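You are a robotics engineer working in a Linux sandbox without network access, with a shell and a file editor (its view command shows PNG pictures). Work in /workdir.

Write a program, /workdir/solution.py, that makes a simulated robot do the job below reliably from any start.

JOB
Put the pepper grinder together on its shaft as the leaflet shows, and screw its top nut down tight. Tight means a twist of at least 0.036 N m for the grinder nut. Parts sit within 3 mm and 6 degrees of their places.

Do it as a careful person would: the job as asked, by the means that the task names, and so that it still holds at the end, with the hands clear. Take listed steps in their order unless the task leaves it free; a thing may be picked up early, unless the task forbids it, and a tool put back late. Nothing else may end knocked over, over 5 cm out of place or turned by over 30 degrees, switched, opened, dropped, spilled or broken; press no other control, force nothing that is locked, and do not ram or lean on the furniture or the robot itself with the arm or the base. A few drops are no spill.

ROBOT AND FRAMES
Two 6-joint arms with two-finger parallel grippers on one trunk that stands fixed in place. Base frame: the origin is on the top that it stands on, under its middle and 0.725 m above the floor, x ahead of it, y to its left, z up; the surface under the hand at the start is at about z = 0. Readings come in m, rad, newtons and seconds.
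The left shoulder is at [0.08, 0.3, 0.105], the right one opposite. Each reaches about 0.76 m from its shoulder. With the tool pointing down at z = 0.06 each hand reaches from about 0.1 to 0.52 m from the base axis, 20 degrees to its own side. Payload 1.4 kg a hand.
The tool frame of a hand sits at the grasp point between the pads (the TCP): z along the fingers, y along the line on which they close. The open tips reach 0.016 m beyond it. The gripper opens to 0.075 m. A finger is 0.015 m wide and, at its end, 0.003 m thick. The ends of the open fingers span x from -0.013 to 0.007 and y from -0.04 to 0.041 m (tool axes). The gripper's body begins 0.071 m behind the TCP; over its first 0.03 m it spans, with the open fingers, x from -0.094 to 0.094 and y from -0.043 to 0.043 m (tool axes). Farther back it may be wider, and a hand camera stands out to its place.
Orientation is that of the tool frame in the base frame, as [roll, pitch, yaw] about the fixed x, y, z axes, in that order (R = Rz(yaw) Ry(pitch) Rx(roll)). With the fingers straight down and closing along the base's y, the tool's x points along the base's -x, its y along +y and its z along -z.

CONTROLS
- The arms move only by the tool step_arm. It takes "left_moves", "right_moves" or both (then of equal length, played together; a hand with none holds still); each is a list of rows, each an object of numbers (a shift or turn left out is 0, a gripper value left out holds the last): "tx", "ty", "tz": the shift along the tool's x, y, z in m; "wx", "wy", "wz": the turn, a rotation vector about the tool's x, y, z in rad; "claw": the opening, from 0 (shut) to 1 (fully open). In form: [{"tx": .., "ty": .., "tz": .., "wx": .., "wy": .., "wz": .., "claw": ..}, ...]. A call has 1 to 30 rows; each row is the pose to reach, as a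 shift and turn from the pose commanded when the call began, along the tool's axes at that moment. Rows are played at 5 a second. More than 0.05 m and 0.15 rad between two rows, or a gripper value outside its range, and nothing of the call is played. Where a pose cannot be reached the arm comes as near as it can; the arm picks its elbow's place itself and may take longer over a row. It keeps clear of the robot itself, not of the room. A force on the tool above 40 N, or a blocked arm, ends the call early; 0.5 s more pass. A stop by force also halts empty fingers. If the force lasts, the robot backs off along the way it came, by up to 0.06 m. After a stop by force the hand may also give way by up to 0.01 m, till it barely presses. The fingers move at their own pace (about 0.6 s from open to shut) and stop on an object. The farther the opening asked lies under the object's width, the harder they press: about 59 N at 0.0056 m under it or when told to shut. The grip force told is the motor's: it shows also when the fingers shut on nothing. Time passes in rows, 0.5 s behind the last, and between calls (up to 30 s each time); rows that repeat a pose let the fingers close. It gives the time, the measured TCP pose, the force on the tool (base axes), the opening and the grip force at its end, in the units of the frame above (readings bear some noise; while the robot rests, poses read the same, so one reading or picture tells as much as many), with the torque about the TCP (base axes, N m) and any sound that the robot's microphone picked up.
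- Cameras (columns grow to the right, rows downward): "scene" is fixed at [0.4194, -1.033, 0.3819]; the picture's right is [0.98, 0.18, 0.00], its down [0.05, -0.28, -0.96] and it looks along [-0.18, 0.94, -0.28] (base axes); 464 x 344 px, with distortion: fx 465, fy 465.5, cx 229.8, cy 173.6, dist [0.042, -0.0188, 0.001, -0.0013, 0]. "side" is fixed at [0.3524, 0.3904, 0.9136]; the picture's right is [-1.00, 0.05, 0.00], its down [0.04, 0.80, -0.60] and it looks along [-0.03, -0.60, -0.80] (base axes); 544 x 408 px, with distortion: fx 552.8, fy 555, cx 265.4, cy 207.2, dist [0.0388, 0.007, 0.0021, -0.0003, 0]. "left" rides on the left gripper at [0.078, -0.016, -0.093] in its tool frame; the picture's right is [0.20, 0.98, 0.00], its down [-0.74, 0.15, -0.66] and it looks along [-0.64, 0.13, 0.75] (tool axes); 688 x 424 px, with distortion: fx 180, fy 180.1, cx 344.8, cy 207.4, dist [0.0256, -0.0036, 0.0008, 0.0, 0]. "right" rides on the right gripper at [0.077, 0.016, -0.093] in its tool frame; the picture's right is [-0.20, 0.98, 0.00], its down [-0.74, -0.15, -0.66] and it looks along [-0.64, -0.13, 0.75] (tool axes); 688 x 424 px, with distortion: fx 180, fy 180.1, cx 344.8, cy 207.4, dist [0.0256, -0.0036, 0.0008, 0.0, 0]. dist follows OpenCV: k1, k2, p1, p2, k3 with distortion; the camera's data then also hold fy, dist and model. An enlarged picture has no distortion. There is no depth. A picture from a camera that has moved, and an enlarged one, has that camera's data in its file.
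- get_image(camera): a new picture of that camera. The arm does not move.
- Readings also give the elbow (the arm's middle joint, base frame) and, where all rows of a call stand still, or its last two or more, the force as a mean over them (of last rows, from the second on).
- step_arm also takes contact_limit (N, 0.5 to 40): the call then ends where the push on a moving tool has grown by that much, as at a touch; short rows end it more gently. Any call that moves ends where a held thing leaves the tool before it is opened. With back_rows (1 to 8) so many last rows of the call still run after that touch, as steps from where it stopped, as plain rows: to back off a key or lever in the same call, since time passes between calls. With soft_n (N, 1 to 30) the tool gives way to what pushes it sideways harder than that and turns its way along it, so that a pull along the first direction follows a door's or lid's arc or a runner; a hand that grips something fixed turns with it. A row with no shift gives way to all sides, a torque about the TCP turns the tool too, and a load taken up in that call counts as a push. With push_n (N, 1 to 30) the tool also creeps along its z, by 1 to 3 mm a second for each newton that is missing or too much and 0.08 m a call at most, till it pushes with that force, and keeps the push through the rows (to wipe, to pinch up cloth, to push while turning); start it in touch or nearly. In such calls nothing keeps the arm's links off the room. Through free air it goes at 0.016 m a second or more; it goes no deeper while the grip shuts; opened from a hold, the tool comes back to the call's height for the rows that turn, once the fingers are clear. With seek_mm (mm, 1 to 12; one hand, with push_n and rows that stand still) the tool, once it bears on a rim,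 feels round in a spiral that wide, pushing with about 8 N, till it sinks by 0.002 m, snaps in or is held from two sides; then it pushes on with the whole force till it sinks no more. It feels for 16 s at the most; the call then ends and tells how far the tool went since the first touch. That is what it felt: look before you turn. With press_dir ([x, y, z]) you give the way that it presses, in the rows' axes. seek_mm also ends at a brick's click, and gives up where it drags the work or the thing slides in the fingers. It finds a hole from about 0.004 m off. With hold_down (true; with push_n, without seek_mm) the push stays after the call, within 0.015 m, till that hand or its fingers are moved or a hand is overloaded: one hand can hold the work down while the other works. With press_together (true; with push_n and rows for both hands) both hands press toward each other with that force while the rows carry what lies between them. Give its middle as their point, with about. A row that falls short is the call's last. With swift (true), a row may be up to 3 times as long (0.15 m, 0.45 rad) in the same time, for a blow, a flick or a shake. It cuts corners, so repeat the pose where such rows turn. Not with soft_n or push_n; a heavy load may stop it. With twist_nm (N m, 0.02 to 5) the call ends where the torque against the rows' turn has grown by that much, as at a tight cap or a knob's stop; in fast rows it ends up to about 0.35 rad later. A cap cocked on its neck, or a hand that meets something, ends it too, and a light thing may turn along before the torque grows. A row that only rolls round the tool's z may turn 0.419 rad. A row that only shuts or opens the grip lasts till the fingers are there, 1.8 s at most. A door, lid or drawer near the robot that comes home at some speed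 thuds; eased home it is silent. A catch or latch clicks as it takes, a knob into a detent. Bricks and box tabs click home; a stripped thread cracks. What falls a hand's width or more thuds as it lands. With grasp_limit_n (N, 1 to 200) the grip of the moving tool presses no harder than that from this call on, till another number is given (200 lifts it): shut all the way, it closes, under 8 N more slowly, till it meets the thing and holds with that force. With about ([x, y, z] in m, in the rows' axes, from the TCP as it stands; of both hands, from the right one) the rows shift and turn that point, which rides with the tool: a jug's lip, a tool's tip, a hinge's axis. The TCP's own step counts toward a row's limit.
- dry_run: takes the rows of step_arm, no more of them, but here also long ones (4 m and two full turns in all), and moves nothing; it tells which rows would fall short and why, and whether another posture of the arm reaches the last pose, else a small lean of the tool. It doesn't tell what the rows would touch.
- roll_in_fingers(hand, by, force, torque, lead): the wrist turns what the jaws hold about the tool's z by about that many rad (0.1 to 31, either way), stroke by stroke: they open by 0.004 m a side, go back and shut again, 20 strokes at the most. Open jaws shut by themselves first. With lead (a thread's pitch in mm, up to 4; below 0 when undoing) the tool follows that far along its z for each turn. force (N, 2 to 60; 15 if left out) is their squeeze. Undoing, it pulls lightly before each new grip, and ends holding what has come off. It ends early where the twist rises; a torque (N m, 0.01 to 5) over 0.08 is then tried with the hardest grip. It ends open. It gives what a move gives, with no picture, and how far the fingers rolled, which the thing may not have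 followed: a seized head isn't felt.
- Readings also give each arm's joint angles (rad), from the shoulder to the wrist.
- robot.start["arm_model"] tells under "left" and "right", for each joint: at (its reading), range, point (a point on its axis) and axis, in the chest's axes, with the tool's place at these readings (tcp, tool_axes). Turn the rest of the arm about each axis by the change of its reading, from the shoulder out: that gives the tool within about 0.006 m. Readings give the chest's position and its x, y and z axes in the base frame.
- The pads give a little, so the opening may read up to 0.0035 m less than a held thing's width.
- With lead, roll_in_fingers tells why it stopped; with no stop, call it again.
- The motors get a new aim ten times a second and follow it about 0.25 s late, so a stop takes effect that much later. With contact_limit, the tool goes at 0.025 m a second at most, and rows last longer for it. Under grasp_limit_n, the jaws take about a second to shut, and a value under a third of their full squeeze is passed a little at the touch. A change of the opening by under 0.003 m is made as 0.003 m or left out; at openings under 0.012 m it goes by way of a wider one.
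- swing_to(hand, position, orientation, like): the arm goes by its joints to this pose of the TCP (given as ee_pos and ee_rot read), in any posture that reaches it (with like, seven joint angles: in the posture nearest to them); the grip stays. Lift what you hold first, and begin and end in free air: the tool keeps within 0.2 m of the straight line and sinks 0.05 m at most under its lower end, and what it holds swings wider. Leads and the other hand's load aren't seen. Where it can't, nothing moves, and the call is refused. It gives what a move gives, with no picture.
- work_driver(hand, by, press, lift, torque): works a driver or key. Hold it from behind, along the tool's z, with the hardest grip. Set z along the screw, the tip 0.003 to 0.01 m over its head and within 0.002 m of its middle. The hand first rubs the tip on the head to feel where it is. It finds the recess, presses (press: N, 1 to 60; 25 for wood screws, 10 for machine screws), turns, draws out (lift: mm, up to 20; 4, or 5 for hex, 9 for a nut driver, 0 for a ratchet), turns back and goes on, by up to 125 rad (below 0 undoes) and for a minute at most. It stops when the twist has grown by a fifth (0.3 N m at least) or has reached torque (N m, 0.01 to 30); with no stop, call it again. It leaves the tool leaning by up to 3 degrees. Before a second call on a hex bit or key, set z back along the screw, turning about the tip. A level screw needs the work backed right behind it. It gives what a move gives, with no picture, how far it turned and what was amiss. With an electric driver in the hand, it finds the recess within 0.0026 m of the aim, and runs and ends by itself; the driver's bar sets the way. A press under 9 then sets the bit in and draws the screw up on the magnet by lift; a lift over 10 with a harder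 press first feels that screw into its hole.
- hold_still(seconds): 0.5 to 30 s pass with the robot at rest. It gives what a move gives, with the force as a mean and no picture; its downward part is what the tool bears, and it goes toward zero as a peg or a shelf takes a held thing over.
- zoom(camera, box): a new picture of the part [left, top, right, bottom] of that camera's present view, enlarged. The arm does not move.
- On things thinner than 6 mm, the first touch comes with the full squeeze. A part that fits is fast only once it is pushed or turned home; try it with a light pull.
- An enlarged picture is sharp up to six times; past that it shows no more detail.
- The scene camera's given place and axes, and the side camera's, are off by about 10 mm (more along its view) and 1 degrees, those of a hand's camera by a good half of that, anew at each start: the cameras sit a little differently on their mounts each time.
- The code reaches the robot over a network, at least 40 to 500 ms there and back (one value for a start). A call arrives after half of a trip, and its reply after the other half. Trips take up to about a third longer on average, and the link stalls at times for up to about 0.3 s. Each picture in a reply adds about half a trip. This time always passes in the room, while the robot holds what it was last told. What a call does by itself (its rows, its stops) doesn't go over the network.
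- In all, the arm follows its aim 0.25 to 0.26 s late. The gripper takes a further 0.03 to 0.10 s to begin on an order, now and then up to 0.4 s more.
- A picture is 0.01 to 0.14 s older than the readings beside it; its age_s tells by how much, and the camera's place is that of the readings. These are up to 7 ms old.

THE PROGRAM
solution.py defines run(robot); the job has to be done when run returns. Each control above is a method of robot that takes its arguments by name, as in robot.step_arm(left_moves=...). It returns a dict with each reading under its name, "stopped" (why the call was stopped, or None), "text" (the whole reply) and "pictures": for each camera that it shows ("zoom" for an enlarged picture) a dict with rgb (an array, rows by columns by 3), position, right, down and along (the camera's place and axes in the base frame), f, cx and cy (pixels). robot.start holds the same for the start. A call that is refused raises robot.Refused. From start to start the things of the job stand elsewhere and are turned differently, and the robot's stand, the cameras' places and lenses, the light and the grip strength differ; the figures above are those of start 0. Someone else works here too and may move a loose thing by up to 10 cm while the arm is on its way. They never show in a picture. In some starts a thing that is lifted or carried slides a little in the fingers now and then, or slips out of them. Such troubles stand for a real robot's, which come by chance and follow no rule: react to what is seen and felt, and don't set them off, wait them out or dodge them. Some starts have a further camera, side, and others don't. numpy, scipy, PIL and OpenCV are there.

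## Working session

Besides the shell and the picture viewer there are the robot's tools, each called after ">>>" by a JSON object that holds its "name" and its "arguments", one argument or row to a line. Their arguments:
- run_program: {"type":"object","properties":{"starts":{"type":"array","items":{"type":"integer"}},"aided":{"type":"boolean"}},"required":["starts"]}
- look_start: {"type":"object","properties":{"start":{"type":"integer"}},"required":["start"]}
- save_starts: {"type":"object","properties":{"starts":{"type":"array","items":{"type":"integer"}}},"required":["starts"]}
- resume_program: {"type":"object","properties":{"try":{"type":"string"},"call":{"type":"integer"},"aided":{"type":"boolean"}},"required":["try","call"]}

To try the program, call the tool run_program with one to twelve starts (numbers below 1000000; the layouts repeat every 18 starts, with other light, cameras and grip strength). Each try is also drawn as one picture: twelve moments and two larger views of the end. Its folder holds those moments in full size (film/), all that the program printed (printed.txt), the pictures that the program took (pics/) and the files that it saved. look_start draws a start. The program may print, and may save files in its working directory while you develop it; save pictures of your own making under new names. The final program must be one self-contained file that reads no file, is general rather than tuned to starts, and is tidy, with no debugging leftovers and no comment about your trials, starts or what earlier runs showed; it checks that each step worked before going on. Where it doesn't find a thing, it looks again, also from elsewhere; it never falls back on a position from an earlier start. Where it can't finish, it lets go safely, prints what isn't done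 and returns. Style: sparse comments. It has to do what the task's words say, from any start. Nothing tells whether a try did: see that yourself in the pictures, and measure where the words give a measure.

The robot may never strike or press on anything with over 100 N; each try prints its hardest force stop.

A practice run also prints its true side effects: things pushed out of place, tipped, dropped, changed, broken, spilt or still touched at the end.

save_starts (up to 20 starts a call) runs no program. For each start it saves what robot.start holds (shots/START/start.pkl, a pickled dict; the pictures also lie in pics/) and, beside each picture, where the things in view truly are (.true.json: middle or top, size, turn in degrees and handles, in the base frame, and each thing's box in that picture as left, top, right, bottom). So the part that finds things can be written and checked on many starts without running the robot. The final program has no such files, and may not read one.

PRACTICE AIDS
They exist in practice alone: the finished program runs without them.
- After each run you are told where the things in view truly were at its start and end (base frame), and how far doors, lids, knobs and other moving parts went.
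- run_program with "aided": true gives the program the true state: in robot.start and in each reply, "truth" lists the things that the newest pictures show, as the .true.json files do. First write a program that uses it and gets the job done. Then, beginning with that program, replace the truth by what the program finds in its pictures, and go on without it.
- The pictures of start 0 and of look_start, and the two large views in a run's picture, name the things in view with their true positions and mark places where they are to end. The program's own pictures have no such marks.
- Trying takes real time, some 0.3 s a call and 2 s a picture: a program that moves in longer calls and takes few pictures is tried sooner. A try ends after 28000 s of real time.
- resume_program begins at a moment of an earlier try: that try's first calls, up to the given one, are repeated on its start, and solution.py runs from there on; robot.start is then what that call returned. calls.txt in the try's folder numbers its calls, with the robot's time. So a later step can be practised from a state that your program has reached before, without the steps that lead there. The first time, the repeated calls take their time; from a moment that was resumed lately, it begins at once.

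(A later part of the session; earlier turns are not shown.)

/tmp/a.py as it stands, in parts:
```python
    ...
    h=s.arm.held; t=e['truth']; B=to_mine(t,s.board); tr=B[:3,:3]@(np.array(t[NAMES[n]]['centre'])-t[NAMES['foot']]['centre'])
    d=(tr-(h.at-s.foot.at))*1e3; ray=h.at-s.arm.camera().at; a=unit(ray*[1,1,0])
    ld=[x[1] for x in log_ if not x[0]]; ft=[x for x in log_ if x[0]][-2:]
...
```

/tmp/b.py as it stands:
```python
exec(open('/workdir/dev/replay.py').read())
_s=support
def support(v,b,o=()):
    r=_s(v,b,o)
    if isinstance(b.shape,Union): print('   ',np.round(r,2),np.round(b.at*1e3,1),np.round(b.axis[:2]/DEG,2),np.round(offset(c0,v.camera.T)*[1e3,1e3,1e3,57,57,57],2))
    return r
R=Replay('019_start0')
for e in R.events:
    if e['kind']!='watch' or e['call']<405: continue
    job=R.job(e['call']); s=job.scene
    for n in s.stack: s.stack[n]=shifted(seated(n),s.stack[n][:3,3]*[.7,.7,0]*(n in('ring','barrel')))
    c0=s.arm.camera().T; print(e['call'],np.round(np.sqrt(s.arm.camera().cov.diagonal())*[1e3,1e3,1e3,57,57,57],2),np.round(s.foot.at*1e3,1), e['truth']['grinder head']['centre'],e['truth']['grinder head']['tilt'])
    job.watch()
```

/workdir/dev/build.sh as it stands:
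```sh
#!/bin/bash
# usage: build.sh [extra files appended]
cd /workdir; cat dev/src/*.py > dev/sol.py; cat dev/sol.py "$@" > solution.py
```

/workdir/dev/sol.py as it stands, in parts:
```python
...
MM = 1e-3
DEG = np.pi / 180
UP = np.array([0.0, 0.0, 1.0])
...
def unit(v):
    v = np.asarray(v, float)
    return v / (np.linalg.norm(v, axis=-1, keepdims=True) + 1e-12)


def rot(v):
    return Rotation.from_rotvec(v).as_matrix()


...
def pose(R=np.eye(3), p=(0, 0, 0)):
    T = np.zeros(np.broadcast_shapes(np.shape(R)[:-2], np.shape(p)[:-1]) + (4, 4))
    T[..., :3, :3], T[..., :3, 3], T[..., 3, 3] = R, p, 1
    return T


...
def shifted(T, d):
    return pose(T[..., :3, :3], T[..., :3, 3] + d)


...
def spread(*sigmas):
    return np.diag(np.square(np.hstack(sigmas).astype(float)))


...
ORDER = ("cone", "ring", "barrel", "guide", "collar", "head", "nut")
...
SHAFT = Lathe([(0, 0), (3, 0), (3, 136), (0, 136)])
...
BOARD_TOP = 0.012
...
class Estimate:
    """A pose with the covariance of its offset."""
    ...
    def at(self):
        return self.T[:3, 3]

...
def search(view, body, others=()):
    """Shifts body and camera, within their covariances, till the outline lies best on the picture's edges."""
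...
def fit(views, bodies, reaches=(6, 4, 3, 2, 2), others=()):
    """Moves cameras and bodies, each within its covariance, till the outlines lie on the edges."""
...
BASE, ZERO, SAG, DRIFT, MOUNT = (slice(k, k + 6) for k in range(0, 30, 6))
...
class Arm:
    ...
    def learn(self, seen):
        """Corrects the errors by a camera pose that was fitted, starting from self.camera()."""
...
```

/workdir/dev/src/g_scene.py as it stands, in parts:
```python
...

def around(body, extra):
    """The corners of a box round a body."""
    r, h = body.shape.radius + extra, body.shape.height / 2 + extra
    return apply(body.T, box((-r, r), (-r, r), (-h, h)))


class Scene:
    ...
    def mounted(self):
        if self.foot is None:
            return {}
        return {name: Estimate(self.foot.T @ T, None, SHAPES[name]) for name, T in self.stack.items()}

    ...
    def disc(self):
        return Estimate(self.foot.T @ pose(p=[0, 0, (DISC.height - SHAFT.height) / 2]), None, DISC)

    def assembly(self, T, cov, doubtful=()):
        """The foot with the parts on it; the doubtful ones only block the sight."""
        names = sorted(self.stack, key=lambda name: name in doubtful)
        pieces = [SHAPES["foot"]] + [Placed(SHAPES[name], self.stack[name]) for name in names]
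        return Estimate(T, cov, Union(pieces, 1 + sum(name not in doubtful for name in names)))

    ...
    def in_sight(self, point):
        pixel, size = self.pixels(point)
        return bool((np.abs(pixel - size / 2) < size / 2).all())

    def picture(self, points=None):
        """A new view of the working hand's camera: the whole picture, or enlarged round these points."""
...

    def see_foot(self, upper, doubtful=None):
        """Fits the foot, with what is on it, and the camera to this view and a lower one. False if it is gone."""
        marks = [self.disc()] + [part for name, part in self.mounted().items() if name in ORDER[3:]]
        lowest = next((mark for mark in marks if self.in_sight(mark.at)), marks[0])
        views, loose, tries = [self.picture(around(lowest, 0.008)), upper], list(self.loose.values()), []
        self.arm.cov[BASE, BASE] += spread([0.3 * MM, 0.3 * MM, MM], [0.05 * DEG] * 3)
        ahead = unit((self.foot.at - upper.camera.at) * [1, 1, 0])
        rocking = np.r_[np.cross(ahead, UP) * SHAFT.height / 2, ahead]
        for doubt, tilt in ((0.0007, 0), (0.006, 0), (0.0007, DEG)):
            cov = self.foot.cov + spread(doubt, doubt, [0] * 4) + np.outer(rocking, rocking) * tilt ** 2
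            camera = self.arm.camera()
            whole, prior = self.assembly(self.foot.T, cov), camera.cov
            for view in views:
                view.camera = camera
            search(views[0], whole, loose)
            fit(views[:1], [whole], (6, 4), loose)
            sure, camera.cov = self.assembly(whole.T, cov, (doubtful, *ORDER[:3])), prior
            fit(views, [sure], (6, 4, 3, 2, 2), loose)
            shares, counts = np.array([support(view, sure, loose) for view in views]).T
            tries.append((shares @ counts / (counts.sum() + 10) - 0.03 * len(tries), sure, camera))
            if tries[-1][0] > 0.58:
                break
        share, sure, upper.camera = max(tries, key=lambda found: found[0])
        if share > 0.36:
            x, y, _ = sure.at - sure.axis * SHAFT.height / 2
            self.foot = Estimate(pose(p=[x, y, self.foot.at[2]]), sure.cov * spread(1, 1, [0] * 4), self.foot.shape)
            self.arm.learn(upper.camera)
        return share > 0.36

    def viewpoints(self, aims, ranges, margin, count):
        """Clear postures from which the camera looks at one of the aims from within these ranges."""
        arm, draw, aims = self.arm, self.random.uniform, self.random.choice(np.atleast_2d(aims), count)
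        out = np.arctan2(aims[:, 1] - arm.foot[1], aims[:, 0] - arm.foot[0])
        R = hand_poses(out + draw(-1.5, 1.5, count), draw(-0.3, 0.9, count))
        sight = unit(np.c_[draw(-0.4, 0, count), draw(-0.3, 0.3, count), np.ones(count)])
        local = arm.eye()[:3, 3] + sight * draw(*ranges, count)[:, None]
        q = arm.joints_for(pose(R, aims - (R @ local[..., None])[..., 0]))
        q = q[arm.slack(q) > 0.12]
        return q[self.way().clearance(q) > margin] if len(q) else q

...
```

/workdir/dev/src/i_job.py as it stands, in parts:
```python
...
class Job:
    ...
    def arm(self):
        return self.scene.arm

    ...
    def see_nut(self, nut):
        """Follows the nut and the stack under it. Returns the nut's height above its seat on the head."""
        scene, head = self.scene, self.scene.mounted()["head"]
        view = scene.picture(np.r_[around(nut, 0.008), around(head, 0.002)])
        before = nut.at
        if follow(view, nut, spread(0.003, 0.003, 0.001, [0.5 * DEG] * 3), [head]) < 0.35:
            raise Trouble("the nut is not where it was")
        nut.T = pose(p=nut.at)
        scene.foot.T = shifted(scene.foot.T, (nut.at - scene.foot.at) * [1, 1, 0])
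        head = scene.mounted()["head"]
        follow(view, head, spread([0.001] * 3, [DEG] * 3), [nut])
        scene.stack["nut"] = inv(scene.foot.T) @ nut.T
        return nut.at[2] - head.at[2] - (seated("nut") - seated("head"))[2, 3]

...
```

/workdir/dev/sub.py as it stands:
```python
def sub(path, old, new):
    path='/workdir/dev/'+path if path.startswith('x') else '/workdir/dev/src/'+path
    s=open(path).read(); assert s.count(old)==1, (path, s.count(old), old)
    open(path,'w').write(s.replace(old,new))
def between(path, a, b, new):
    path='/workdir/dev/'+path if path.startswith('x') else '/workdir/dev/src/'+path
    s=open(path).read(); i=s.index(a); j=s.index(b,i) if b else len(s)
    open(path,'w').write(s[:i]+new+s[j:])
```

```bash
cd /workdir/dev; cat > /tmp/p.py <<'E'
import sys; sys.path.insert(0,'/workdir/dev')
from sub import *
between('g_scene.py','    def see_foot(','    def viewpoints(','''    def see_foot(self, upper, doubtful=None):
        """Fits the foot, with what is on it, and the camera to this view and a lower one. False if it is gone."""
        marks = [self.disc()] + [part for name, part in self.mounted().items() if name in ORDER[3:]]
        lowest = next((mark for mark in marks if self.in_sight(mark.at)), marks[0])
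        views, loose, tries = [self.picture(around(lowest, 0.008)), upper], list(self.loose.values()), []
        self.arm.cov[BASE, BASE] += spread([0.3 * MM, 0.3 * MM, MM], [0.05 * DEG] * 3)
        ahead = unit((self.foot.at - upper.camera.at) * [1, 1, 0])
        rocking = np.r_[np.cross(ahead, UP) * SHAFT.height / 2, ahead]
        for doubt, tilt in ((0.0007, 0), (0.006, 0), (0.0007, DEG)):
            cov = self.foot.cov + spread(doubt, doubt, [0] * 4) + np.outer(rocking, rocking) * tilt ** 2
            camera = self.arm.camera()
            whole, prior = self.assembly(righted(self.foot, 0), cov), camera.cov
            for view in views:
                view.camera = camera
            search(views[0], whole, loose)
            fit(views[:1], [whole], (6, 4), loose)
            sure, camera.cov = self.assembly(whole.T, cov, (doubtful, *ORDER[:3])), prior
            fit(views, [sure], (16, 12, 8)[:3 * bool(tilt)] + (6, 4, 3, 2, 2), loose)
            shares, counts = np.array([support(view, sure, loose) for view in views]).T
            tries.append((shares @ counts / (counts.sum() + 10) - 0.03 * len(tries), sure, camera))
            if tries[-1][0] > 0.58:
                break
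        share, sure, upper.camera = max(tries, key=lambda found: found[0])
        if share > 0.36:
            self.foot = Estimate(righted(sure, 0.7 * DEG), sure.cov * spread(1, 1, [0] * 4), self.foot.shape)
            self.arm.learn(upper.camera)
        return share > 0.36

''')
sub('g_scene.py','''def around(body, extra):''','''def righted(foot, tilt):
    """The pose of the foot, rocked back on the board till it leans no more than this."""
    lean, half = np.cross(UP, foot.axis), SHAFT.height / 2
    x, y, _ = foot.at - half * foot.axis
    return pose(rot(unit(lean) * min(np.linalg.norm(lean), tilt)), [x, y, BOARD_TOP]) @ pose(p=half * UP)


def around(body, extra):''')
sub('i_job.py','scene.foot.T = shifted(scene.foot.T, (nut.at - scene.foot.at) * [1, 1, 0])','scene.foot.T = pose(p=[*nut.at[:2], scene.foot.at[2]])')
E
python /tmp/p.py; cd /workdir; sed -i 's/d=(tr-(h.at-s.foot.at))\*1e3;/d=(tr-(h.at-s.foot.at)+(s.foot.axis*[1,1,0]*(h.at-s.foot.at)[2] if t[NAMES["foot"]]["tilt"]==0 else 0))*1e3;/' /tmp/a.py; (python /tmp/a.py 019_start0 019_start2 019_start4 > /tmp/o1 & python /tmp/a.py 019_start5 019_start10 019_start11 > /tmp/o2; wait); sort /tmp/o1 /tmp/o2 | grep -v "cone\|ring\|barrel"; python /tmp/b.py
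```

```text
('collar', 'start0') 3 [ 0.38  0.18 -0.18  0.72  2.    0.61  0.95] max [1.2 0.3 1.3]
('collar', 'start10') 2 [-0.43  0.04 -0.28  0.73  2.    0.71  0.44] max [0.5 0.2 0.6]
('collar', 'start11') 2 [ 1.54  0.2  -1.18  0.74  2.    0.59  0.77] max [1.8 0.3 1.3]
('collar', 'start2') 2 [ 0.36  0.03 -1.02  0.75  2.    0.58  1.13] max [0.6 0.4 1.5]
('collar', 'start4') 4 [ 0.25 -0.33 -0.09  0.76  2.    0.65  0.68] max [0.4 0.7 0.3]
('collar', 'start5') 2 [ 0.34  0.18 -0.52  0.72  2.    0.6   0.75] max [0.4 0.2 0.6]
('guide', 'start0') 4 [ 0.91  0.26 -0.1   0.74  2.    0.72  0.44] max [1.9 0.5 0.9]
('guide', 'start10') 4 [ 0.67 -0.23  0.12  0.78  2.    0.76  0.42] max [1.6 0.5 0.8]
('guide', 'start11') 5 [0.44 0.14 0.22 0.78 2.   0.7  0.41] max [1.9 0.3 0.6]
('guide', 'start2') 3 [ 0.24 -0.21  0.09  0.76  2.    0.71  0.41] max [0.5 0.5 0.3]
('guide', 'start4') 4 [ 0.35 -0.35  0.5   0.75  2.    0.73  0.46] max [1.4 0.7 0.8]
('guide', 'start5') 9 [ 0.15 -0.01 -0.07  0.76  2.    0.68  0.47] max [1.3 0.8 1.3]
('head', 'start0') 4 [ 0.84  0.19 -0.06  0.79  2.    0.62  0.7 ] max [2.2 0.4 1.3]
('head', 'start10') 4 [ 0.47  0.14 -0.39  0.82  2.    0.66  0.47] max [1.1 0.7 0.7]
('head', 'start11') 10 [ 1.31 -0.11 -0.64  0.81  2.    0.6   0.86] max [2.2 0.8 1. ]
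('head', 'start2') 10 [ 0.17  0.04 -0.02  0.81  2.    0.73  0.52] max [1.4 0.9 0.7]
('head', 'start4') 8 [ 0.18  0.18 -0.46  0.8   2.    0.68  0.52] max [0.5 0.7 0.9]
('head', 'start5') 5 [-0.1   0.39 -0.33  0.81  2.    0.65  0.5 ] max [0.8 0.8 1. ]
('nut', 'start0') 4 [ 0.25 -0.36 -0.08  0.66 18.5   0.56  2.17] max [0.8 1.  1.2]
('nut', 'start10') 2 [-1.25 -1.52  0.68  0.75  2.    0.66  0.57] max [1.3 1.6 0.8]
('nut', 'start11') 3 [-0.51 -0.33  0.54  0.73  2.    0.66  0.57] max [0.9 1.8 0.9]
('nut', 'start2') 2 [-0.05 -1.36 -0.31  0.73  2.    0.61  0.97] max [0.6 1.5 0.3]
('nut', 'start4') 3 [-1.03  0.44 -0.13  0.65 13.    0.6   1.35] max [1.2 1.1 0.5]
('nut', 'start5') 2 [-0.27  0.49 -0.66  0.73  2.    0.56  0.94] max [0.6 0.8 1.2]
420 [0.77 0.65 0.4  0.1  0.1  0.12] [ 325.5 -155.5   80. ] [0.335, -0.161, 0.124] 0
    [  0.64 419.  ] [ 325.2 -155.5   80. ] [ 0. -0.] [ 0.25 -0.04 -1.23  0.    0.07  0.02]
    [  0.45 130.  ] [ 325.2 -155.5   80. ] [ 0. -0.] [ 0.25 -0.04 -1.23  0.    0.07  0.02]
425 [0.73 0.71 0.48 0.14 0.17 0.16] [ 324.5 -155.7   80. ] [0.335, -0.161, 0.124] 0
    [  0.62 504.  ] [ 322.9 -154.8   80. ] [-0.  0.] [-0.86  0.72 -0.87 -0.05 -0.49  0.13]
    [  0.51 247.  ] [ 322.9 -154.8   80. ] [-0.  0.] [-0.86  0.72 -0.87 -0.05 -0.49  0.13]
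    [  0.64 504.  ] [ 321.3 -154.    80. ] [-0.  0.] [ 0.4  -0.05 -0.95 -0.06 -0.59  0.04]
    [  0.5 247. ] [ 321.3 -154.    80. ] [-0.  0.] [ 0.4  -0.05 -0.95 -0.06 -0.59  0.04]
    [  0.6 506. ] [ 323.4 -154.6   80. ] [-0.59  0.36] [-0.33  0.46 -0.64  0.07  0.02  0.06]
    [  0.54 247.  ] [ 323.4 -154.6   80. ] [-0.59  0.36] [-0.33  0.46 -0.64  0.07  0.02  0.06]
428 [0.69 0.68 0.35 0.14 0.13 0.18] [ 324.6 -155.4   80. ] [0.335, -0.162, 0.124] 0
    [  0.45 500.  ] [ 324.1 -155.4   80. ] [-0.  0.] [-0.24 -0.18 -1.27  0.03 -0.2   0.03]
    [  0.2 228. ] [ 324.1 -155.4   80. ] [-0.  0.] [-0.24 -0.18 -1.27  0.03 -0.2   0.03]
    [  0.46 500.  ] [ 323.7 -155.6   80. ] [-0. -0.] [ 0.02 -0.23 -1.37  0.09 -0.24  0.03]
    [  0.21 231.  ] [ 323.7 -155.6   80. ] [-0. -0.] [ 0.02 -0.23 -1.37  0.09 -0.24  0.03]
    [  0.5 501. ] [ 323.7 -154.9   80. ] [-0.85  0.52] [ 0.07 -0.12 -0.87 -0.02  0.   -0.01]
    [  0.42 228.  ] [ 323.7 -154.9   80. ] [-0.85  0.52] [ 0.07 -0.12 -0.87 -0.02  0.   -0.01]
432 [0.74 0.72 0.67 0.15 0.15 0.2 ] [ 324.5 -155.4   80. ] [0.335, -0.162, 0.124] 0
    [  0.5 503. ] [ 323.5 -155.3   80. ] [-0. -0.] [-0.62 -0.31 -0.38  0.24 -0.32  0.08]
    [  0.56 245.  ] [ 323.5 -155.3   80. ] [-0. -0.] [-0.62 -0.31 -0.38  0.24 -0.32  0.08]
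    [  0.5 503. ] [ 322.8 -155.2   80. ] [-0. -0.] [ 0.01 -0.42 -0.41  0.26 -0.32  0.04]
    [  0.57 245.  ] [ 322.8 -155.2   80. ] [-0. -0.] [ 0.01 -0.42 -0.41  0.26 -0.32  0.04]
    [  0.62 507.  ] [ 323.5 -155.2   80. ] [-0.69  0.42] [-0.19 -0.76 -0.77  0.4  -0.3   0.05]
    [  0.53 246.  ] [ 323.5 -155.2   80. ] [-0.69  0.42] [-0.19 -0.76 -0.77  0.4  -0.3   0.05]
```

```bash
cd /workdir; cat > dev/lint.py <<'E'
import ast,builtins,re,sys
src=open('/workdir/dev/sol.py').read(); tree=ast.parse(src)
defined=set(dir(builtins)); used={}; attrs=set(); attr_defs=set()
for n in ast.walk(tree):
    if isinstance(n,(ast.FunctionDef,ast.ClassDef)): defined.add(n.name); attr_defs.add(n.name)
    elif isinstance(n,ast.arg): defined.add(n.arg)
    elif isinstance(n,ast.alias): defined.add((n.asname or n.name).split('.')[0])
    elif isinstance(n,ast.ExceptHandler) and n.name: defined.add(n.name)
    elif isinstance(n,ast.Name):
        (defined.add(n.id) if isinstance(n.ctx,ast.Store) else used.setdefault(n.id,n.lineno))
    elif isinstance(n,ast.Attribute):
        (attr_defs if isinstance(n.ctx,ast.Store) else attrs).add(n.attr)
print('undefined',[(k,v) for k,v in used.items() if k not in defined])
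top=[n.name for n in ast.walk(tree) if isinstance(n,(ast.FunctionDef,ast.ClassDef))]+[t.id for n in tree.body if isinstance(n,ast.Assign) for x in n.targets for t in ast.walk(x) if isinstance(t,ast.Name)]
print('unused',[k for k in top if k not in used and k not in attrs and not k.startswith('__')])
print('unread attrs',[k for k in attr_defs if k not in attrs and k not in top])
import numpy,cv2,scipy.ndimage,scipy.sparse.csgraph
known=set(dir(numpy))|set(dir(numpy.ndarray))|set(dir(cv2))|set(dir(numpy.linalg))|set(dir(dict))|set(dir(list))|set(dir(str))|set(dir(scipy.ndimage))
print('unknown attrs',sorted(attrs-attr_defs-known))
print('lines',src.count('\n'),'long',[i+1 for i,l in enumerate(src.split('\n')) if len(l)>130])
E
bash dev/build.sh dev/xjob.py dev/xrun.py; python dev/lint.py; cp -r dev/src /tmp/src_020
```

```text
undefined []
unused []
unread attrs ['squeeze']
unknown attrs ['Refused', 'as_matrix', 'as_rotvec', 'choice', 'default_rng', 'dijkstra', 'equations', 'from_euler', 'from_matrix', 'from_rotvec', 'get_image', 'neighbors', 'simplices', 'start', 'step_arm', 'uniform']
lines 1990 long []
```

>>> {"name": "run_program", "arguments": {
  "starts": [3,6,8,9,12,13,14,15],
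  "aided": true
}}

```text
start 3: the program ran to its end; ended at 933 s after 641 calls; force stops 0; side effects: none; picture: runs/020_start3/film.png
truly, at the start (base frame, m): grinding cone middle [0.268, -0.189, 0.022], turned 29.0 degrees; grinding ring middle [0.544, -0.166, 0.021], turned 96.0 degrees; grinder barrel middle [0.248, 0.207, 0.025], turned 20.0 degrees; shaft guide middle [0.338, -0.256, 0.02], turned -156.0 degrees; drive collar middle [0.287, 0.058, 0.02], turned -133.0 degrees; grinder head middle [0.376, 0.025, 0.028], turned 76.0 degrees; grinder nut middle [0.1, -0.04, 0.021], turned 90.0 degrees; grinder foot middle [0.332, -0.092, 0.08], turned -45.0 degrees; grinder board middle [0.325, -0.099, 0.006], turned -45.0 degrees; grinder leaflet middle [0.558, 0.081, 0.133], turned -46.0 degrees; utility room door lever middle [0.416, 0.62, 0.296], turned to -0.0 degrees (shut 0.0, open 40.0)
truly, at the end (base frame, m): grinding cone middle [0.327, -0.076, 0.036], turned 59.0 degrees; grinding ring middle [0.328, -0.076, 0.035], turned 111.0 degrees; grinder barrel middle [0.328, -0.075, 0.063], turned -104.0 degrees; shaft guide middle [0.327, -0.075, 0.1], turned -121.0 degrees; drive collar middle [0.327, -0.076, 0.116], turned -113.0 degrees; grinder head middle [0.326, -0.076, 0.123], turned 94.0 degrees; grinder nut middle [0.327, -0.076, 0.147], turned 1.0 degrees; grinder leaflet middle [0.558, 0.081, 0.133], turned -46.0 degrees; utility room door lever middle [0.416, 0.62, 0.296], turned to -0.0 degrees (shut 0.0, open 40.0); grinder foot middle [0.327, -0.076, 0.08], turned -44.0 degrees; grinder board middle [0.325, -0.099, 0.006], turned -45.0 degrees
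truly, parts that move: utility room door lever turns from 0 (shut) to 40 (open) degrees: -0 at the start, -0 to -0 on the way, -0 at the end
The grinder is put together and its nut is tight.

start 6: the program ran to its end; ended at 1008 s after 685 calls; force stops 0; side effects: none; picture: runs/020_start6/film.png
truly, at the start (base frame, m): grinding cone middle [0.378, -0.051, 0.022], turned 26.0 degrees; grinding ring middle [0.651, 0.079, 0.021], turned 167.0 degrees; grinder barrel middle [0.341, 0.114, 0.05], turned -85.0 degrees; shaft guide middle [0.501, -0.084, 0.02], turned -88.0 degrees; drive collar middle [0.275, 0.22, 0.008], turned -141.0 degrees; grinder head middle [0.507, 0.158, 0.028], turned 67.0 degrees; grinder nut middle [0.416, -0.104, 0.009], turned -99.0 degrees; grinder leaflet middle [0.449, 0.349, 0.133], turned -1.0 degrees; grinder foot middle [0.45, 0.07, 0.08], turned 0.0 degrees; grinder board middle [0.45, 0.06, 0.006], turned 0.0 degrees
truly, at the end (base frame, m): grinding cone middle [0.455, 0.053, 0.036], turned -167.0 degrees; grinding ring middle [0.456, 0.054, 0.035], turned -63.0 degrees; grinder barrel middle [0.456, 0.054, 0.063], turned 23.0 degrees; shaft guide middle [0.456, 0.053, 0.1], turned 49.0 degrees; drive collar middle [0.456, 0.053, 0.116], turned 127.0 degrees; grinder head middle [0.455, 0.054, 0.123], turned 162.0 degrees; grinder nut middle [0.456, 0.053, 0.147], turned 87.0 degrees; grinder foot middle [0.456, 0.053, 0.08], turned 137.0 degrees; grinder board middle [0.45, 0.06, 0.006], turned 0.0 degrees
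Setback: the ring is not where it was
Setback: the nut is not where it was
The grinder is put together and its nut is tight.

start 8: the program ran to its end; ended at 1038 s after 603 calls; force stops 0; side effects: none; picture: runs/020_start8/film.png
truly, at the start (base frame, m): grinding cone middle [0.161, -0.145, 0.022], turned -63.0 degrees; grinding ring middle [0.344, -0.228, 0.021], turned 166.0 degrees; grinder barrel middle [0.229, -0.014, 0.05], turned 17.0 degrees; shaft guide middle [0.217, -0.197, 0.02], turned 57.0 degrees; drive collar middle [0.379, 0.02, 0.008], turned -47.0 degrees; grinder head middle [0.497, -0.179, 0.028], turned -1.0 degrees; grinder nut middle [0.278, -0.349, 0.009], turned 21.0 degrees; grinder foot middle [0.297, -0.127, 0.08], turned -45.0 degrees; grinder board middle [0.29, -0.134, 0.006], turned -45.0 degrees; grinder leaflet middle [0.492, 0.068, 0.133], turned -47.0 degrees
truly, at the end (base frame, m): grinding cone middle [0.286, -0.117, 0.036], turned 155.0 degrees; grinding ring middle [0.287, -0.116, 0.035], turned 7.0 degrees; grinder barrel middle [0.286, -0.116, 0.063], turned -140.0 degrees; shaft guide middle [0.286, -0.117, 0.1], turned -87.0 degrees; drive collar middle [0.287, -0.118, 0.116], turned 113.0 degrees; grinder head middle [0.287, -0.118, 0.123], turned -144.0 degrees; grinder nut middle [0.287, -0.118, 0.147], turned -131.0 degrees; grinder leaflet middle [0.492, 0.068, 0.133], turned -47.0 degrees; grinder foot middle [0.287, -0.118, 0.08], turned 154.0 degrees
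truly, parts that move: utility room door lever turns from 0 (shut) to 40 (open) degrees: -0 at the start, -0 to -0 on the way, -0 at the end
The grinder is put together and its nut is tight.

start 9: the program ran to its end; ended at 1059 s after 726 calls; force stops 0; side effects: none; picture: runs/020_start9/film.png
truly, at the start (base frame, m): grinding cone middle [0.359, -0.432, 0.01], turned -29.0 degrees; grinding ring middle [0.506, -0.304, 0.021], turned 121.0 degrees; grinder barrel middle [0.314, -0.107, 0.05], turned 83.0 degrees; shaft guide middle [0.508, -0.42, 0.02], turned 13.0 degrees; drive collar middle [0.405, -0.008, 0.008], turned 136.0 degrees; grinder head middle [0.477, -0.19, 0.028], turned -57.0 degrees; grinder nut middle [0.385, -0.51, 0.009], turned 133.0 degrees; utility room door lever middle [0.487, 0.479, 0.296], turned to -0.0 degrees (shut 0.0, open 40.0); grinder leaflet middle [0.597, -0.039, 0.133], turned -45.0 degrees; grinder board middle [0.396, -0.24, 0.006], turned -45.0 degrees; grinder foot middle [0.403, -0.233, 0.08], turned -45.0 degrees
truly, at the end (base frame, m): grinding cone middle [0.406, -0.221, 0.036], turned 42.0 degrees; grinding ring middle [0.406, -0.221, 0.035], turned -125.0 degrees; grinder barrel middle [0.407, -0.222, 0.063], turned -169.0 degrees; shaft guide middle [0.406, -0.222, 0.1], turned 119.0 degrees; drive collar middle [0.406, -0.222, 0.116], turned -38.0 degrees; grinder head middle [0.406, -0.222, 0.123], turned 4.0 degrees; grinder nut middle [0.406, -0.221, 0.147], turned -117.0 degrees; utility room door lever middle [0.487, 0.479, 0.296], turned to -0.0 degrees (shut 0.0, open 40.0); grinder leaflet middle [0.597, -0.039, 0.133], turned -45.0 degrees
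truly, parts that move: utility room door lever turns from 0 (shut) to 40 (open) degrees: -0 at the start, -0 to -0 on the way, -0 at the end
Setback: the arm was stopped
The grinder is put together and its nut is tight.

start 12: the program ran to its end; ended at 870 s after 603 calls; force stops 0; side effects: none; picture: runs/020_start12/film.png
truly, at the start (base frame, m): grinding cone middle [0.472, -0.352, 0.015], turned -46.0 degrees; grinding ring middle [0.509, -0.249, 0.021], turned -157.0 degrees; grinder barrel middle [0.306, 0.076, 0.05], turned -116.0 degrees; shaft guide middle [0.298, -0.221, 0.02], turned -68.0 degrees; drive collar middle [0.406, -0.204, 0.02], turned -85.0 degrees; grinder head middle [0.437, -0.081, 0.028], turned -168.0 degrees; grinder nut middle [0.232, -0.198, 0.021], turned -46.0 degrees; grinder foot middle [0.368, -0.127, 0.08], turned -45.0 degrees; grinder board middle [0.361, -0.134, 0.006], turned -45.0 degrees; grinder leaflet middle [0.587, 0.033, 0.133], turned -42.0 degrees; utility room door lever middle [0.451, 0.585, 0.296], turned to -0.0 degrees (shut 0.0, open 40.0)
truly, at the end (base frame, m): grinding cone middle [0.368, -0.121, 0.036], turned 161.0 degrees; grinding ring middle [0.369, -0.121, 0.035], turned -20.0 degrees; grinder barrel middle [0.369, -0.121, 0.063], turned 59.0 degrees; shaft guide middle [0.369, -0.121, 0.1], turned 106.0 degrees; drive collar middle [0.369, -0.122, 0.116], turned 53.0 degrees; grinder head middle [0.369, -0.122, 0.123], turned 12.0 degrees; grinder nut middle [0.369, -0.122, 0.147], turned 137.0 degrees; grinder leaflet middle [0.587, 0.033, 0.133], turned -42.0 degrees; utility room door lever middle [0.451, 0.585, 0.296], turned to -0.0 degrees (shut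 0.0, open 40.0); grinder foot middle [0.369, -0.122, 0.08], turned 103.0 degrees; grinder board middle [0.361, -0.134, 0.006], turned -45.0 degrees
truly, parts that move: utility room door lever turns from 0 (shut) to 40 (open) degrees: -0 at the start, -0 to -0 on the way, -0 at the end
The grinder is put together and its nut is tight.

start 13: the program ran to its end; ended at 1239 s after 773 calls; force stops 0; side effects: none; picture: runs/020_start13/film.png
truly, at the start (base frame, m): grinding cone middle [0.278, -0.021, 0.022], turned 29.0 degrees; grinding ring middle [0.551, 0.035, 0.021], turned -104.0 degrees; grinder barrel middle [0.407, 0.148, 0.05], turned -142.0 degrees; shaft guide middle [0.537, -0.102, 0.015], turned -146.0 degrees; drive collar middle [0.338, 0.07, 0.02], turned 36.0 degrees; grinder head middle [0.633, 0.189, 0.028], turned -112.0 degrees; grinder nut middle [0.411, -0.118, 0.009], turned -132.0 degrees; grinder leaflet middle [0.487, 0.346, 0.133], turned -1.0 degrees; grinder foot middle [0.45, 0.07, 0.08], turned 0.0 degrees; grinder board middle [0.45, 0.06, 0.006], turned 0.0 degrees
truly, at the end (base frame, m): grinding cone middle [0.451, 0.08, 0.036], turned 171.0 degrees; grinding ring middle [0.451, 0.08, 0.035], turned 21.0 degrees; grinder barrel middle [0.452, 0.08, 0.063], turned -130.0 degrees; shaft guide middle [0.451, 0.08, 0.1], turned -152.0 degrees; drive collar middle [0.451, 0.08, 0.116], turned 58.0 degrees; grinder head middle [0.451, 0.08, 0.123], turned -88.0 degrees; grinder nut middle [0.451, 0.08, 0.147], turned 88.0 degrees; grinder foot middle [0.451, 0.08, 0.08], turned 67.0 degrees; grinder board middle [0.45, 0.06, 0.006], turned 0.0 degrees
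Setback: the barrel is not where it was
Setback: the nut does not run down its thread
The grinder is put together and its nut is tight.

start 14: the program ran to its end; ended at 1084 s after 731 calls; force stops 0; side effects: none; picture: runs/020_start14/film.png
truly, at the start (base frame, m): grinding cone middle [0.219, -0.019, 0.022], turned 98.0 degrees; grinding ring middle [0.425, 0.183, 0.021], turned -5.0 degrees; grinder barrel middle [0.177, 0.155, 0.05], turned -76.0 degrees; shaft guide middle [0.363, -0.031, 0.02], turned 50.0 degrees; drive collar middle [0.244, 0.226, 0.008], turned 0.0 degrees; grinder head middle [0.268, 0.059, 0.028], turned -17.0 degrees; grinder nut middle [0.598, -0.056, 0.009], turned -101.0 degrees; grinder leaflet middle [0.354, 0.343, 0.133], turned -2.0 degrees; grinder board middle [0.35, 0.06, 0.006], turned 0.0 degrees; grinder foot middle [0.35, 0.07, 0.08], turned 0.0 degrees; utility room door lever middle [-0.094, 0.633, 0.296], turned to -0.0 degrees (shut 0.0, open 40.0)
truly, at the end (base frame, m): grinding cone middle [0.358, 0.072, 0.036], turned -62.0 degrees; grinding ring middle [0.358, 0.072, 0.035], turned -170.0 degrees; grinder barrel middle [0.357, 0.072, 0.063], turned 85.0 degrees; shaft guide middle [0.358, 0.072, 0.1], turned -96.0 degrees; drive collar middle [0.359, 0.073, 0.116], turned 67.0 degrees; grinder head middle [0.359, 0.073, 0.123], turned -161.0 degrees; grinder nut middle [0.359, 0.073, 0.147], turned 76.0 degrees; grinder leaflet middle [0.354, 0.343, 0.133], turned -2.0 degrees; utility room door lever middle [-0.094, 0.633, 0.296], turned to -0.0 degrees (shut 0.0, open 40.0); grinder foot middle [0.359, 0.073, 0.08], turned 171.0 degrees; grinder board middle [0.35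, 0.06, 0.006], turned 0.0 degrees
truly, parts that move: utility room door lever turns from 0 (shut) to 40 (open) degrees: -0 at the start, -0 to -0 on the way, -0 at the end
The grinder is put together and its nut is tight.

start 15: the program ran to its end; ended at 902 s after 555 calls; force stops 0; side effects: none; picture: runs/020_start15/film.png
truly, at the start (base frame, m): grinding cone middle [0.324, -0.344, 0.022], turned -151.0 degrees; grinding ring middle [0.59, -0.21, 0.017], turned -44.0 degrees; grinder barrel middle [0.309, -0.111, 0.05], turned 174.0 degrees; shaft guide middle [0.349, -0.401, 0.02], turned -45.0 degrees; drive collar middle [0.351, 0.01, 0.02], turned -93.0 degrees; grinder head middle [0.527, -0.243, 0.028], turned 133.0 degrees; grinder nut middle [0.215, -0.126, 0.021], turned -175.0 degrees; grinder foot middle [0.368, -0.198, 0.08], turned -45.0 degrees; grinder board middle [0.361, -0.205, 0.006], turned -45.0 degrees; utility room door lever middle [0.451, 0.514, 0.296], turned to -0.0 degrees (shut 0.0, open 40.0); grinder leaflet middle [0.562, -0.004, 0.133], turned -45.0 degrees
truly, at the end (base frame, m): grinding ring middle [0.384, -0.209, 0.035], turned -123.0 degrees; grinder barrel middle [0.384, -0.209, 0.063], turned 91.0 degrees; shaft guide middle [0.383, -0.209, 0.1], turned -134.0 degrees; drive collar middle [0.384, -0.209, 0.116], turned 165.0 degrees; grinder head middle [0.383, -0.209, 0.123], turned 38.0 degrees; grinder nut middle [0.384, -0.209, 0.147], turned 128.0 degrees; utility room door lever middle [0.451, 0.514, 0.296], turned to -0.0 degrees (shut 0.0, open 40.0); grinder leaflet middle [0.562, -0.004, 0.133], turned -45.0 degrees; grinder foot middle [0.384, -0.209, 0.08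], turned -139.0 degrees; grinder board middle [0.361, -0.205, 0.006], turned -45.0 degrees
truly, parts that move: utility room door lever turns from 0 (shut) to 40 (open) degrees: -0 at the start, -0 to -0 on the way, -0 at the end
The grinder is put together and its nut is tight.
```

```bash
cd /workdir; for s in 3 6 8 9 12 13 14 15; do echo "--- $s: watches $(grep -c ' watch ' runs/020_start$s/log.txt) probes $(grep -c ' probe ' runs/020_start$s/log.txt)"; grep "trouble\|STOP\|SOUND\|not allowed\|end real\|nothing for" runs/020_start$s/log.txt | cut -c1-250; done
```

```text
--- 3: watches 24 probes 13
 641 end real 1728 cpu 95
--- 6: watches 24 probes 14
 130 !! trouble <run_path>.Trouble: the ring is not where it was width 52.9 shares [0.0] None | truth [0.629, 0.148, 0.021] y170.0 t0
 652 !! trouble <run_path>.Trouble: the nut is not where it was width 28.3 shares [0.09] ['0.67/393', '0.76/174'] | truth [0.49, 0.067, 0.15] y158.0 t15
 685 end real 1795 cpu 102
--- 8: watches 25 probes 13
 603 end real 1836 cpu 105
--- 9: watches 28 probes 15
   STOP 424 stopped in row 4 (right hand): the held thing left the tool; the commanded pose is now the measured one
 424 !! trouble <run_path>.Trouble: the arm was stopped width 27.0 shares [0.74, 0.67] None | truth [0.477, -0.19, 0.028] y-56.0 t0
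 726 end real 1805 cpu 140
--- 12: watches 27 probes 14
 603 end real 1630 cpu 88
--- 13: watches 25 probes 13
 188 !! trouble <run_path>.Trouble: the barrel is not where it was width 69.0 shares [0.11] None | truth [0.312, 0.154, 0.05] y-141.0 t0
 596 !! trouble <run_path>.Trouble: the nut does not run down its thread width 27.6 shares [0.67, 0.67] ['0.63/382', '0.74/178'] | truth [0.45, 0.07, 0.152] y-59.0 t0
 599   not allowed: gaps [146. 121. 230.  81. 134. 189. 230. 117. 101. 103.  45.  38.  24.   8. 120.  13.] [146. 121. 220.  81. 134. 185. 201. 117. 101. 103.  45.  38.  24.   8. 120.  13.] slack -0.01
 599   not allowed: gaps [146. 121. 230.  81. 134. 189. 230. 117. 101. 103.  45.  38.  24.   8. 120.  13.] [146. 121. 221.  81. 134. 186. 212. 117. 101. 103.  45.  38.  24.   8. 120.  13.] slack -0.03
 599   not allowed: gaps [146. 121. 230.  81. 134. 189. 230. 117. 101. 103.  45.  38.  24.   8. 120.  13.] [146. 121. 222.  81. 134. 187. 222. 117. 101. 103.  45.  38.  24.   8. 120.  13.] slack -0.05
 767   not allowed: gaps [141. 120. 199.  63. 129. 201. 311.  97.  96.  98.  40.  33.  19.   2. 115.  13.] [141. 120. 186.  56. 129. 201. 311.  93.  96.  98.  40.  33.  19.   2. 115.  13.] slack -0.04
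 767   not allowed: gaps [141. 120. 199.  63. 129. 201. 311.  97.  96.  98.  40.  33.  19.   2. 115.  13.] [141. 120. 184.  58. 129. 201. 309.  96.  96.  98.  40.  33.  19.   2. 115.  13.] slack -0.06
 767   not allowed: gaps [141. 120. 199.  63. 129. 201. 311.  97.  96.  98.  40.  33.  19.   2. 115.  13.] [141. 120. 181.  60. 129. 200. 298.  97.  96.  98.  40.  33.  19.   2. 115.  13.] slack -0.10
 773 end real 2233 cpu 145
--- 14: watches 25 probes 13
 731 end real 1872 cpu 123
--- 15: watches 22 probes 13
 555 end real 1636 cpu 77
```

```bash
cd /workdir; for s in 3 13; do echo "--- $s"; grep "nut gap\|measure nut\|trouble" runs/020_start$s/log.txt | sed 's/truth//; s/\[0\.[0-9]*, -\?0\.[0-9]*, /[/g' | cut -c1-150; done
```

```text
--- 3
 459   measure nut above 5.5 beside 0.3 aslant 0.5 [0.71, 0.71] |  [0.153] y-91.0 t0 foot [0.08] y-47.0 t0
 472   nut gap 5.22 z 153.29 [0.66, 0.75] |  [0.153] y-91.0 t0 foot [0.08] y-47.0 t0
 480   nut gap 4.79 z 152.75 [0.68, 0.73] |  [0.153] y127.0 t0 foot [0.08] y-48.0 t0
 489   nut gap 4.49 z 152.49 [0.68, 0.75] |  [0.152] y-16.0 t0 foot [0.08] y-49.0 t0
 497   nut gap 4.03 z 152.25 [0.69, 0.75] |  [0.152] y-160.0 t0 foot [0.08] y-50.0 t0
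 505   nut gap 3.71 z 151.95 [0.69, 0.77] |  [0.152] y57.0 t0 foot [0.08] y-51.0 t0
 514   nut gap 3.33 z 151.56 [0.7, 0.79] |  [0.151] y-85.0 t0 foot [0.08] y-52.0 t0
 522   nut gap 2.94 z 151.02 [0.69, 0.78] |  [0.151] y132.0 t0 foot [0.08] y-54.0 t0
 530   nut gap 2.53 z 150.51 [0.69, 0.77] |  [0.15] y-12.0 t0 foot [0.08] y-55.0 t0
 539   nut gap 2.24 z 150.35 [0.74, 0.79] |  [0.15] y-155.0 t0 foot [0.08] y-55.0 t0
 547   nut gap 1.80 z 149.83 [0.73, 0.82] |  [0.15] y56.0 t0 foot [0.08] y-56.0 t0
 556   nut gap 1.45 z 149.44 [0.73, 0.84] |  [0.149] y-92.0 t0 foot [0.08] y-57.0 t0
 564   nut gap 1.06 z 149.09 [0.73, 0.84] |  [0.149] y119.0 t0 foot [0.08] y-59.0 t0
 573   nut gap 0.65 z 148.57 [0.75, 0.84] |  [0.148] y-28.0 t0 foot [0.08] y-60.0 t0
 580   nut gap 0.24 z 148.34 [0.73, 0.84] |  [0.148] y-177.0 t0 foot [0.08] y-60.0 t0
 589   nut gap -0.24 z 147.80 [0.74, 0.84] |  [0.148] y35.0 t0 foot [0.08] y-61.0 t0
 598   nut gap -0.27 z 147.64 [0.75, 0.82] |  [0.147] y-30.0 t0 foot [0.08] y-81.0 t0
 607   nut gap -0.18 z 147.48 [0.73, 0.8] |  [0.147] y-107.0 t0 foot [0.08] y-153.0 t0
 616   nut gap -0.22 z 147.63 [0.74, 0.81] |  [0.147] y148.0 t0 foot [0.08] y102.0 t0
 625   nut gap -0.33 z 147.32 [0.7, 0.83] |  [0.147] y74.0 t0 foot [0.08] y26.0 t0
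 638   measure nut above 0.0 beside 0.2 aslant 0.2 [0.71, 0.71] |  [0.147] y1.0 t0 foot [0.08] y-44.0 t0
--- 13
 188 !! trouble <run_path>.Trouble: the barrel is not where it was width 69.0 shares [0.11] None |  [0.05] y-141.0 t0
 565   measure nut above 5.4 beside 0.7 aslant 1.4 [0.74, 0.74] |  [0.153] y-44.0 t0 foot [0.08] y1.0 t0
 577   nut gap 4.75 z 151.83 [0.65, 0.66] |  [0.153] y-44.0 t0 foot [0.08] y1.0 t0
 583   nut gap 5.16 z 152.42 [0.67, 0.69] |  [0.153] y-169.0 t0 foot [0.08] y1.0 t0
 589   nut gap 4.66 z 152.98 [0.61, 0.66] |  [0.152] y65.0 t0 foot [0.08] y1.0 t0
 596   nut gap 4.48 z 151.76 [0.67, 0.67] |  [0.152] y-59.0 t0 foot [0.08] y1.0 t0
 596 !! trouble <run_path>.Trouble: the nut does not run down its thread width 27.6 shares [0.67, 0.67] ['0.63/382', '0.74/178'] |  [0.152] y-59.0 t0
 603   measure nut above 4.5 beside 0.8 aslant 0.7 [0.61, 0.61] |  [0.152] y-59.0 t0 foot [0.08] y1.0 t0
 616   nut gap 4.35 z 151.76 [0.68, 0.71] |  [0.152] y-59.0 t0 foot [0.08] y1.0 t0
 623   nut gap 4.30 z 152.21 [0.69, 0.72] |  [0.152] y-173.0 t0 foot [0.08] y1.0 t0
 629   nut gap 4.02 z 151.66 [0.68, 0.72] |  [0.152] y75.0 t0 foot [0.08] y0.0 t0
 635   nut gap 3.78 z 151.50 [0.7, 0.7] |  [0.151] y-39.0 t0 foot [0.08] y0.0 t0
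 642   nut gap 3.45 z 150.85 [0.7, 0.7] |  [0.151] y-154.0 t0 foot [0.08] y-1.0 t0
 649   nut gap 3.31 z 151.24 [0.69, 0.71] |  [0.151] y93.0 t0 foot [0.08] y-2.0 t0
 656   nut gap 2.98 z 150.54 [0.7, 0.71] |  [0.15] y-21.0 t0 foot [0.08] y-2.0 t0
 663   nut gap 2.79 z 150.55 [0.68, 0.73] |  [0.15] y-129.0 t0 foot [0.08] y-3.0 t0
 670   nut gap 2.57 z 150.18 [0.67, 0.73] |  [0.15] y123.0 t0 foot [0.08] y-4.0 t0
 676   nut gap 2.21 z 149.84 [0.69, 0.71] |  [0.149] y9.0 t0 foot [0.08] y-5.0 t0
 683   nut gap 1.84 z 149.51 [0.69, 0.74] |  [0.149] y-104.0 t0 foot [0.08] y-6.0 t0
 690   nut gap 1.51 z 149.54 [0.71, 0.72] |  [0.149] y147.0 t0 foot [0.08] y-6.0 t0
 697   nut gap 1.24 z 148.85 [0.72, 0.71] |  [0.148] y39.0 t0 foot [0.08] y-6.0 t0
 704   nut gap 0.73 z 148.13 [0.7, 0.73] |  [0.148] y-70.0 t0 foot [0.08] y-6.0 t0
 711   nut gap 0.54 z 147.82 [0.73, 0.74] |  [0.148] y169.0 t0 foot [0.08] y-7.0 t0
 718   nut gap 0.05 z 147.36 [0.72, 0.73] |  [0.147] y55.0 t0 foot [0.08] y-7.0 t0
 725   nut gap -0.07 z 147.41 [0.7, 0.72] |  [0.147] y-28.0 t0 foot [0.08] y-57.0 t0
 732   nut gap -0.68 z 147.34 [0.71, 0.71] |  [0.147] y-48.0 t0 foot [0.08] y-78.0 t0
 738   nut gap -0.45 z 147.05 [0.72, 0.71] |  [0.147] y-94.0 t0 foot [0.08] y-123.0 t0
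 745   nut gap -0.55 z 147.00 [0.71, 0.69] |  [0.147] y-113.0 t0 foot [0.08] y-142.0 t0
 752   nut gap 0.19 z 147.43 [0.7, 0.73] |  [0.147] y179.0 t0 foot [0.08] y159.0 t0
 759   nut gap 0.43 z 147.49 [0.63, 0.73] |  [0.147] y112.0 t0 foot [0.08] y88.0 t0
 771   measure nut above 0.1 beside 0.7 aslant 0.5 [0.74, 0.74] |  [0.147] y88.0 t0 foot [0.08] y67.0 t0
```

```bash
cd /workdir; ls runs/020_start3/state_* | tail -4; grep -n "^ *45[0-9]\b" runs/020_start3/calls.txt | cut -c1-150 | head -12; sed -n '/== step nut/,$p' runs/020_start3/log.txt | grep "== step"; sed -n '/measure nut/,$p' runs/020_start6/log.txt | sed 's/truth//' | cut -c1-190 | tail -24
```

```text
runs/020_start3/state_0423.pkl
runs/020_start3/state_0438.pkl
runs/020_start3/state_0456.pkl
runs/020_start3/state_0635.pkl
450:450 561.3 s zoom
451:451 563.1 s step_arm
452:452 564.7 s step_arm
453:453 569.3 s step_arm
454:454 570.4 s step_arm
455:455 571.4 s step_arm
456:456 572.8 s step_arm
457:457 572.9 s get_image
458:458 573.2 s zoom
459:459 573.4 s zoom
 423 == step nut right  missing [] clock 527 real 785 cpu 84
 438 == step nut right load missing [] clock 547 real 800 cpu 84
 456 == step nut right  missing [] clock 573 real 858 cpu 89
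 635 == step nut right  missing [] clock 925 real 1720 cpu 94
   MOVED 651 grinder nut [0.456, 0.062, 0.147] [0.49, 0.067, 0.15] 15
   MOVED 651 grinder foot [0.456, 0.062, 0.08] [0.473, 0.062, 0.085] 15
 652 !! trouble <run_path>.Trouble: the nut is not where it was width 28.3 shares [0.09] ['0.67/393', '0.76/174'] |  [0.49, 0.067, 0.15] y158.0 t15
       clock: 963.9 | left_ee_pos: [0.456, 0.0724, 0.1558] | left_ee_rot: [3.121, 0.632, -2.653] | left_force: [-4.2, 3.2, 0.5] | left_wrist_torque: [-0.06, -0.05, -0.03] | left_width: 0.028
 652 == step nut left  missing [] clock 964 real 1695 cpu 98
   MOVED 656 grinding cone [0.462, 0.058, 0.042] [0.455, 0.057, 0.036] 0
   MOVED 656 grinding ring [0.462, 0.059, 0.041] [0.455, 0.058, 0.035] 0
   MOVED 656 grinder barrel [0.469, 0.061, 0.069] [0.454, 0.058, 0.063] 0
   MOVED 656 shaft guide [0.479, 0.063, 0.104] [0.455, 0.057, 0.1] 0
   MOVED 656 drive collar [0.483, 0.064, 0.119] [0.455, 0.057, 0.116] 0
   MOVED 656 grinder head [0.484, 0.064, 0.127] [0.454, 0.057, 0.123] 0
   MOVED 656 grinder nut [0.491, 0.065, 0.15] [0.455, 0.057, 0.147] 0
   MOVED 656 grinder foot [0.474, 0.061, 0.085] [0.455, 0.057, 0.08] 0
 656 == step nut left  missing [] clock 970 real 1721 cpu 98
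 659    foot 0.19/414 0.12/147 0.32/432 0.82/136 0.38/415 0.33/134 d[-2.4 -9.6] cam[-0.7  0.   0.5]
 659   measure nut above -0.1 beside 0.5 aslant 0.1 [0.71, 0.71] |  [0.455, 0.057, 0.147] y159.0 t0 foot [0.455, 0.057, 0.08] y-152.0 t0
 659   grip left lean 38
 664   track nut 0.68 moved [ 0.6 -0.2 -0.9] err [ 0.9 -0.3 -0.4]
 666   track nut 0.75 moved [ 0.   0.2 -0.3] err [ 0.9 -0.2 -0.7]
 671   nut gap 0.05 z 147.16 [0.71, 0.76] |  [0.455, 0.057, 0.147] y159.0 t0 foot [0.455, 0.057, 0.08] y-152.0 t0
 680 == step nut left  missing [] clock 1001 real 1788 cpu 101
 683    foot 0.74/344 0.87/146 d[ 0.5 -1.9] cam[-0.4 -0.2  1.7]
 683   measure nut above -0.1 beside 0.8 aslant 0.6 [0.78, 0.78] |  [0.456, 0.053, 0.147] y87.0 t0 foot [0.456, 0.053, 0.08] y137.0 t0
 685 end real 1795 cpu 102
```

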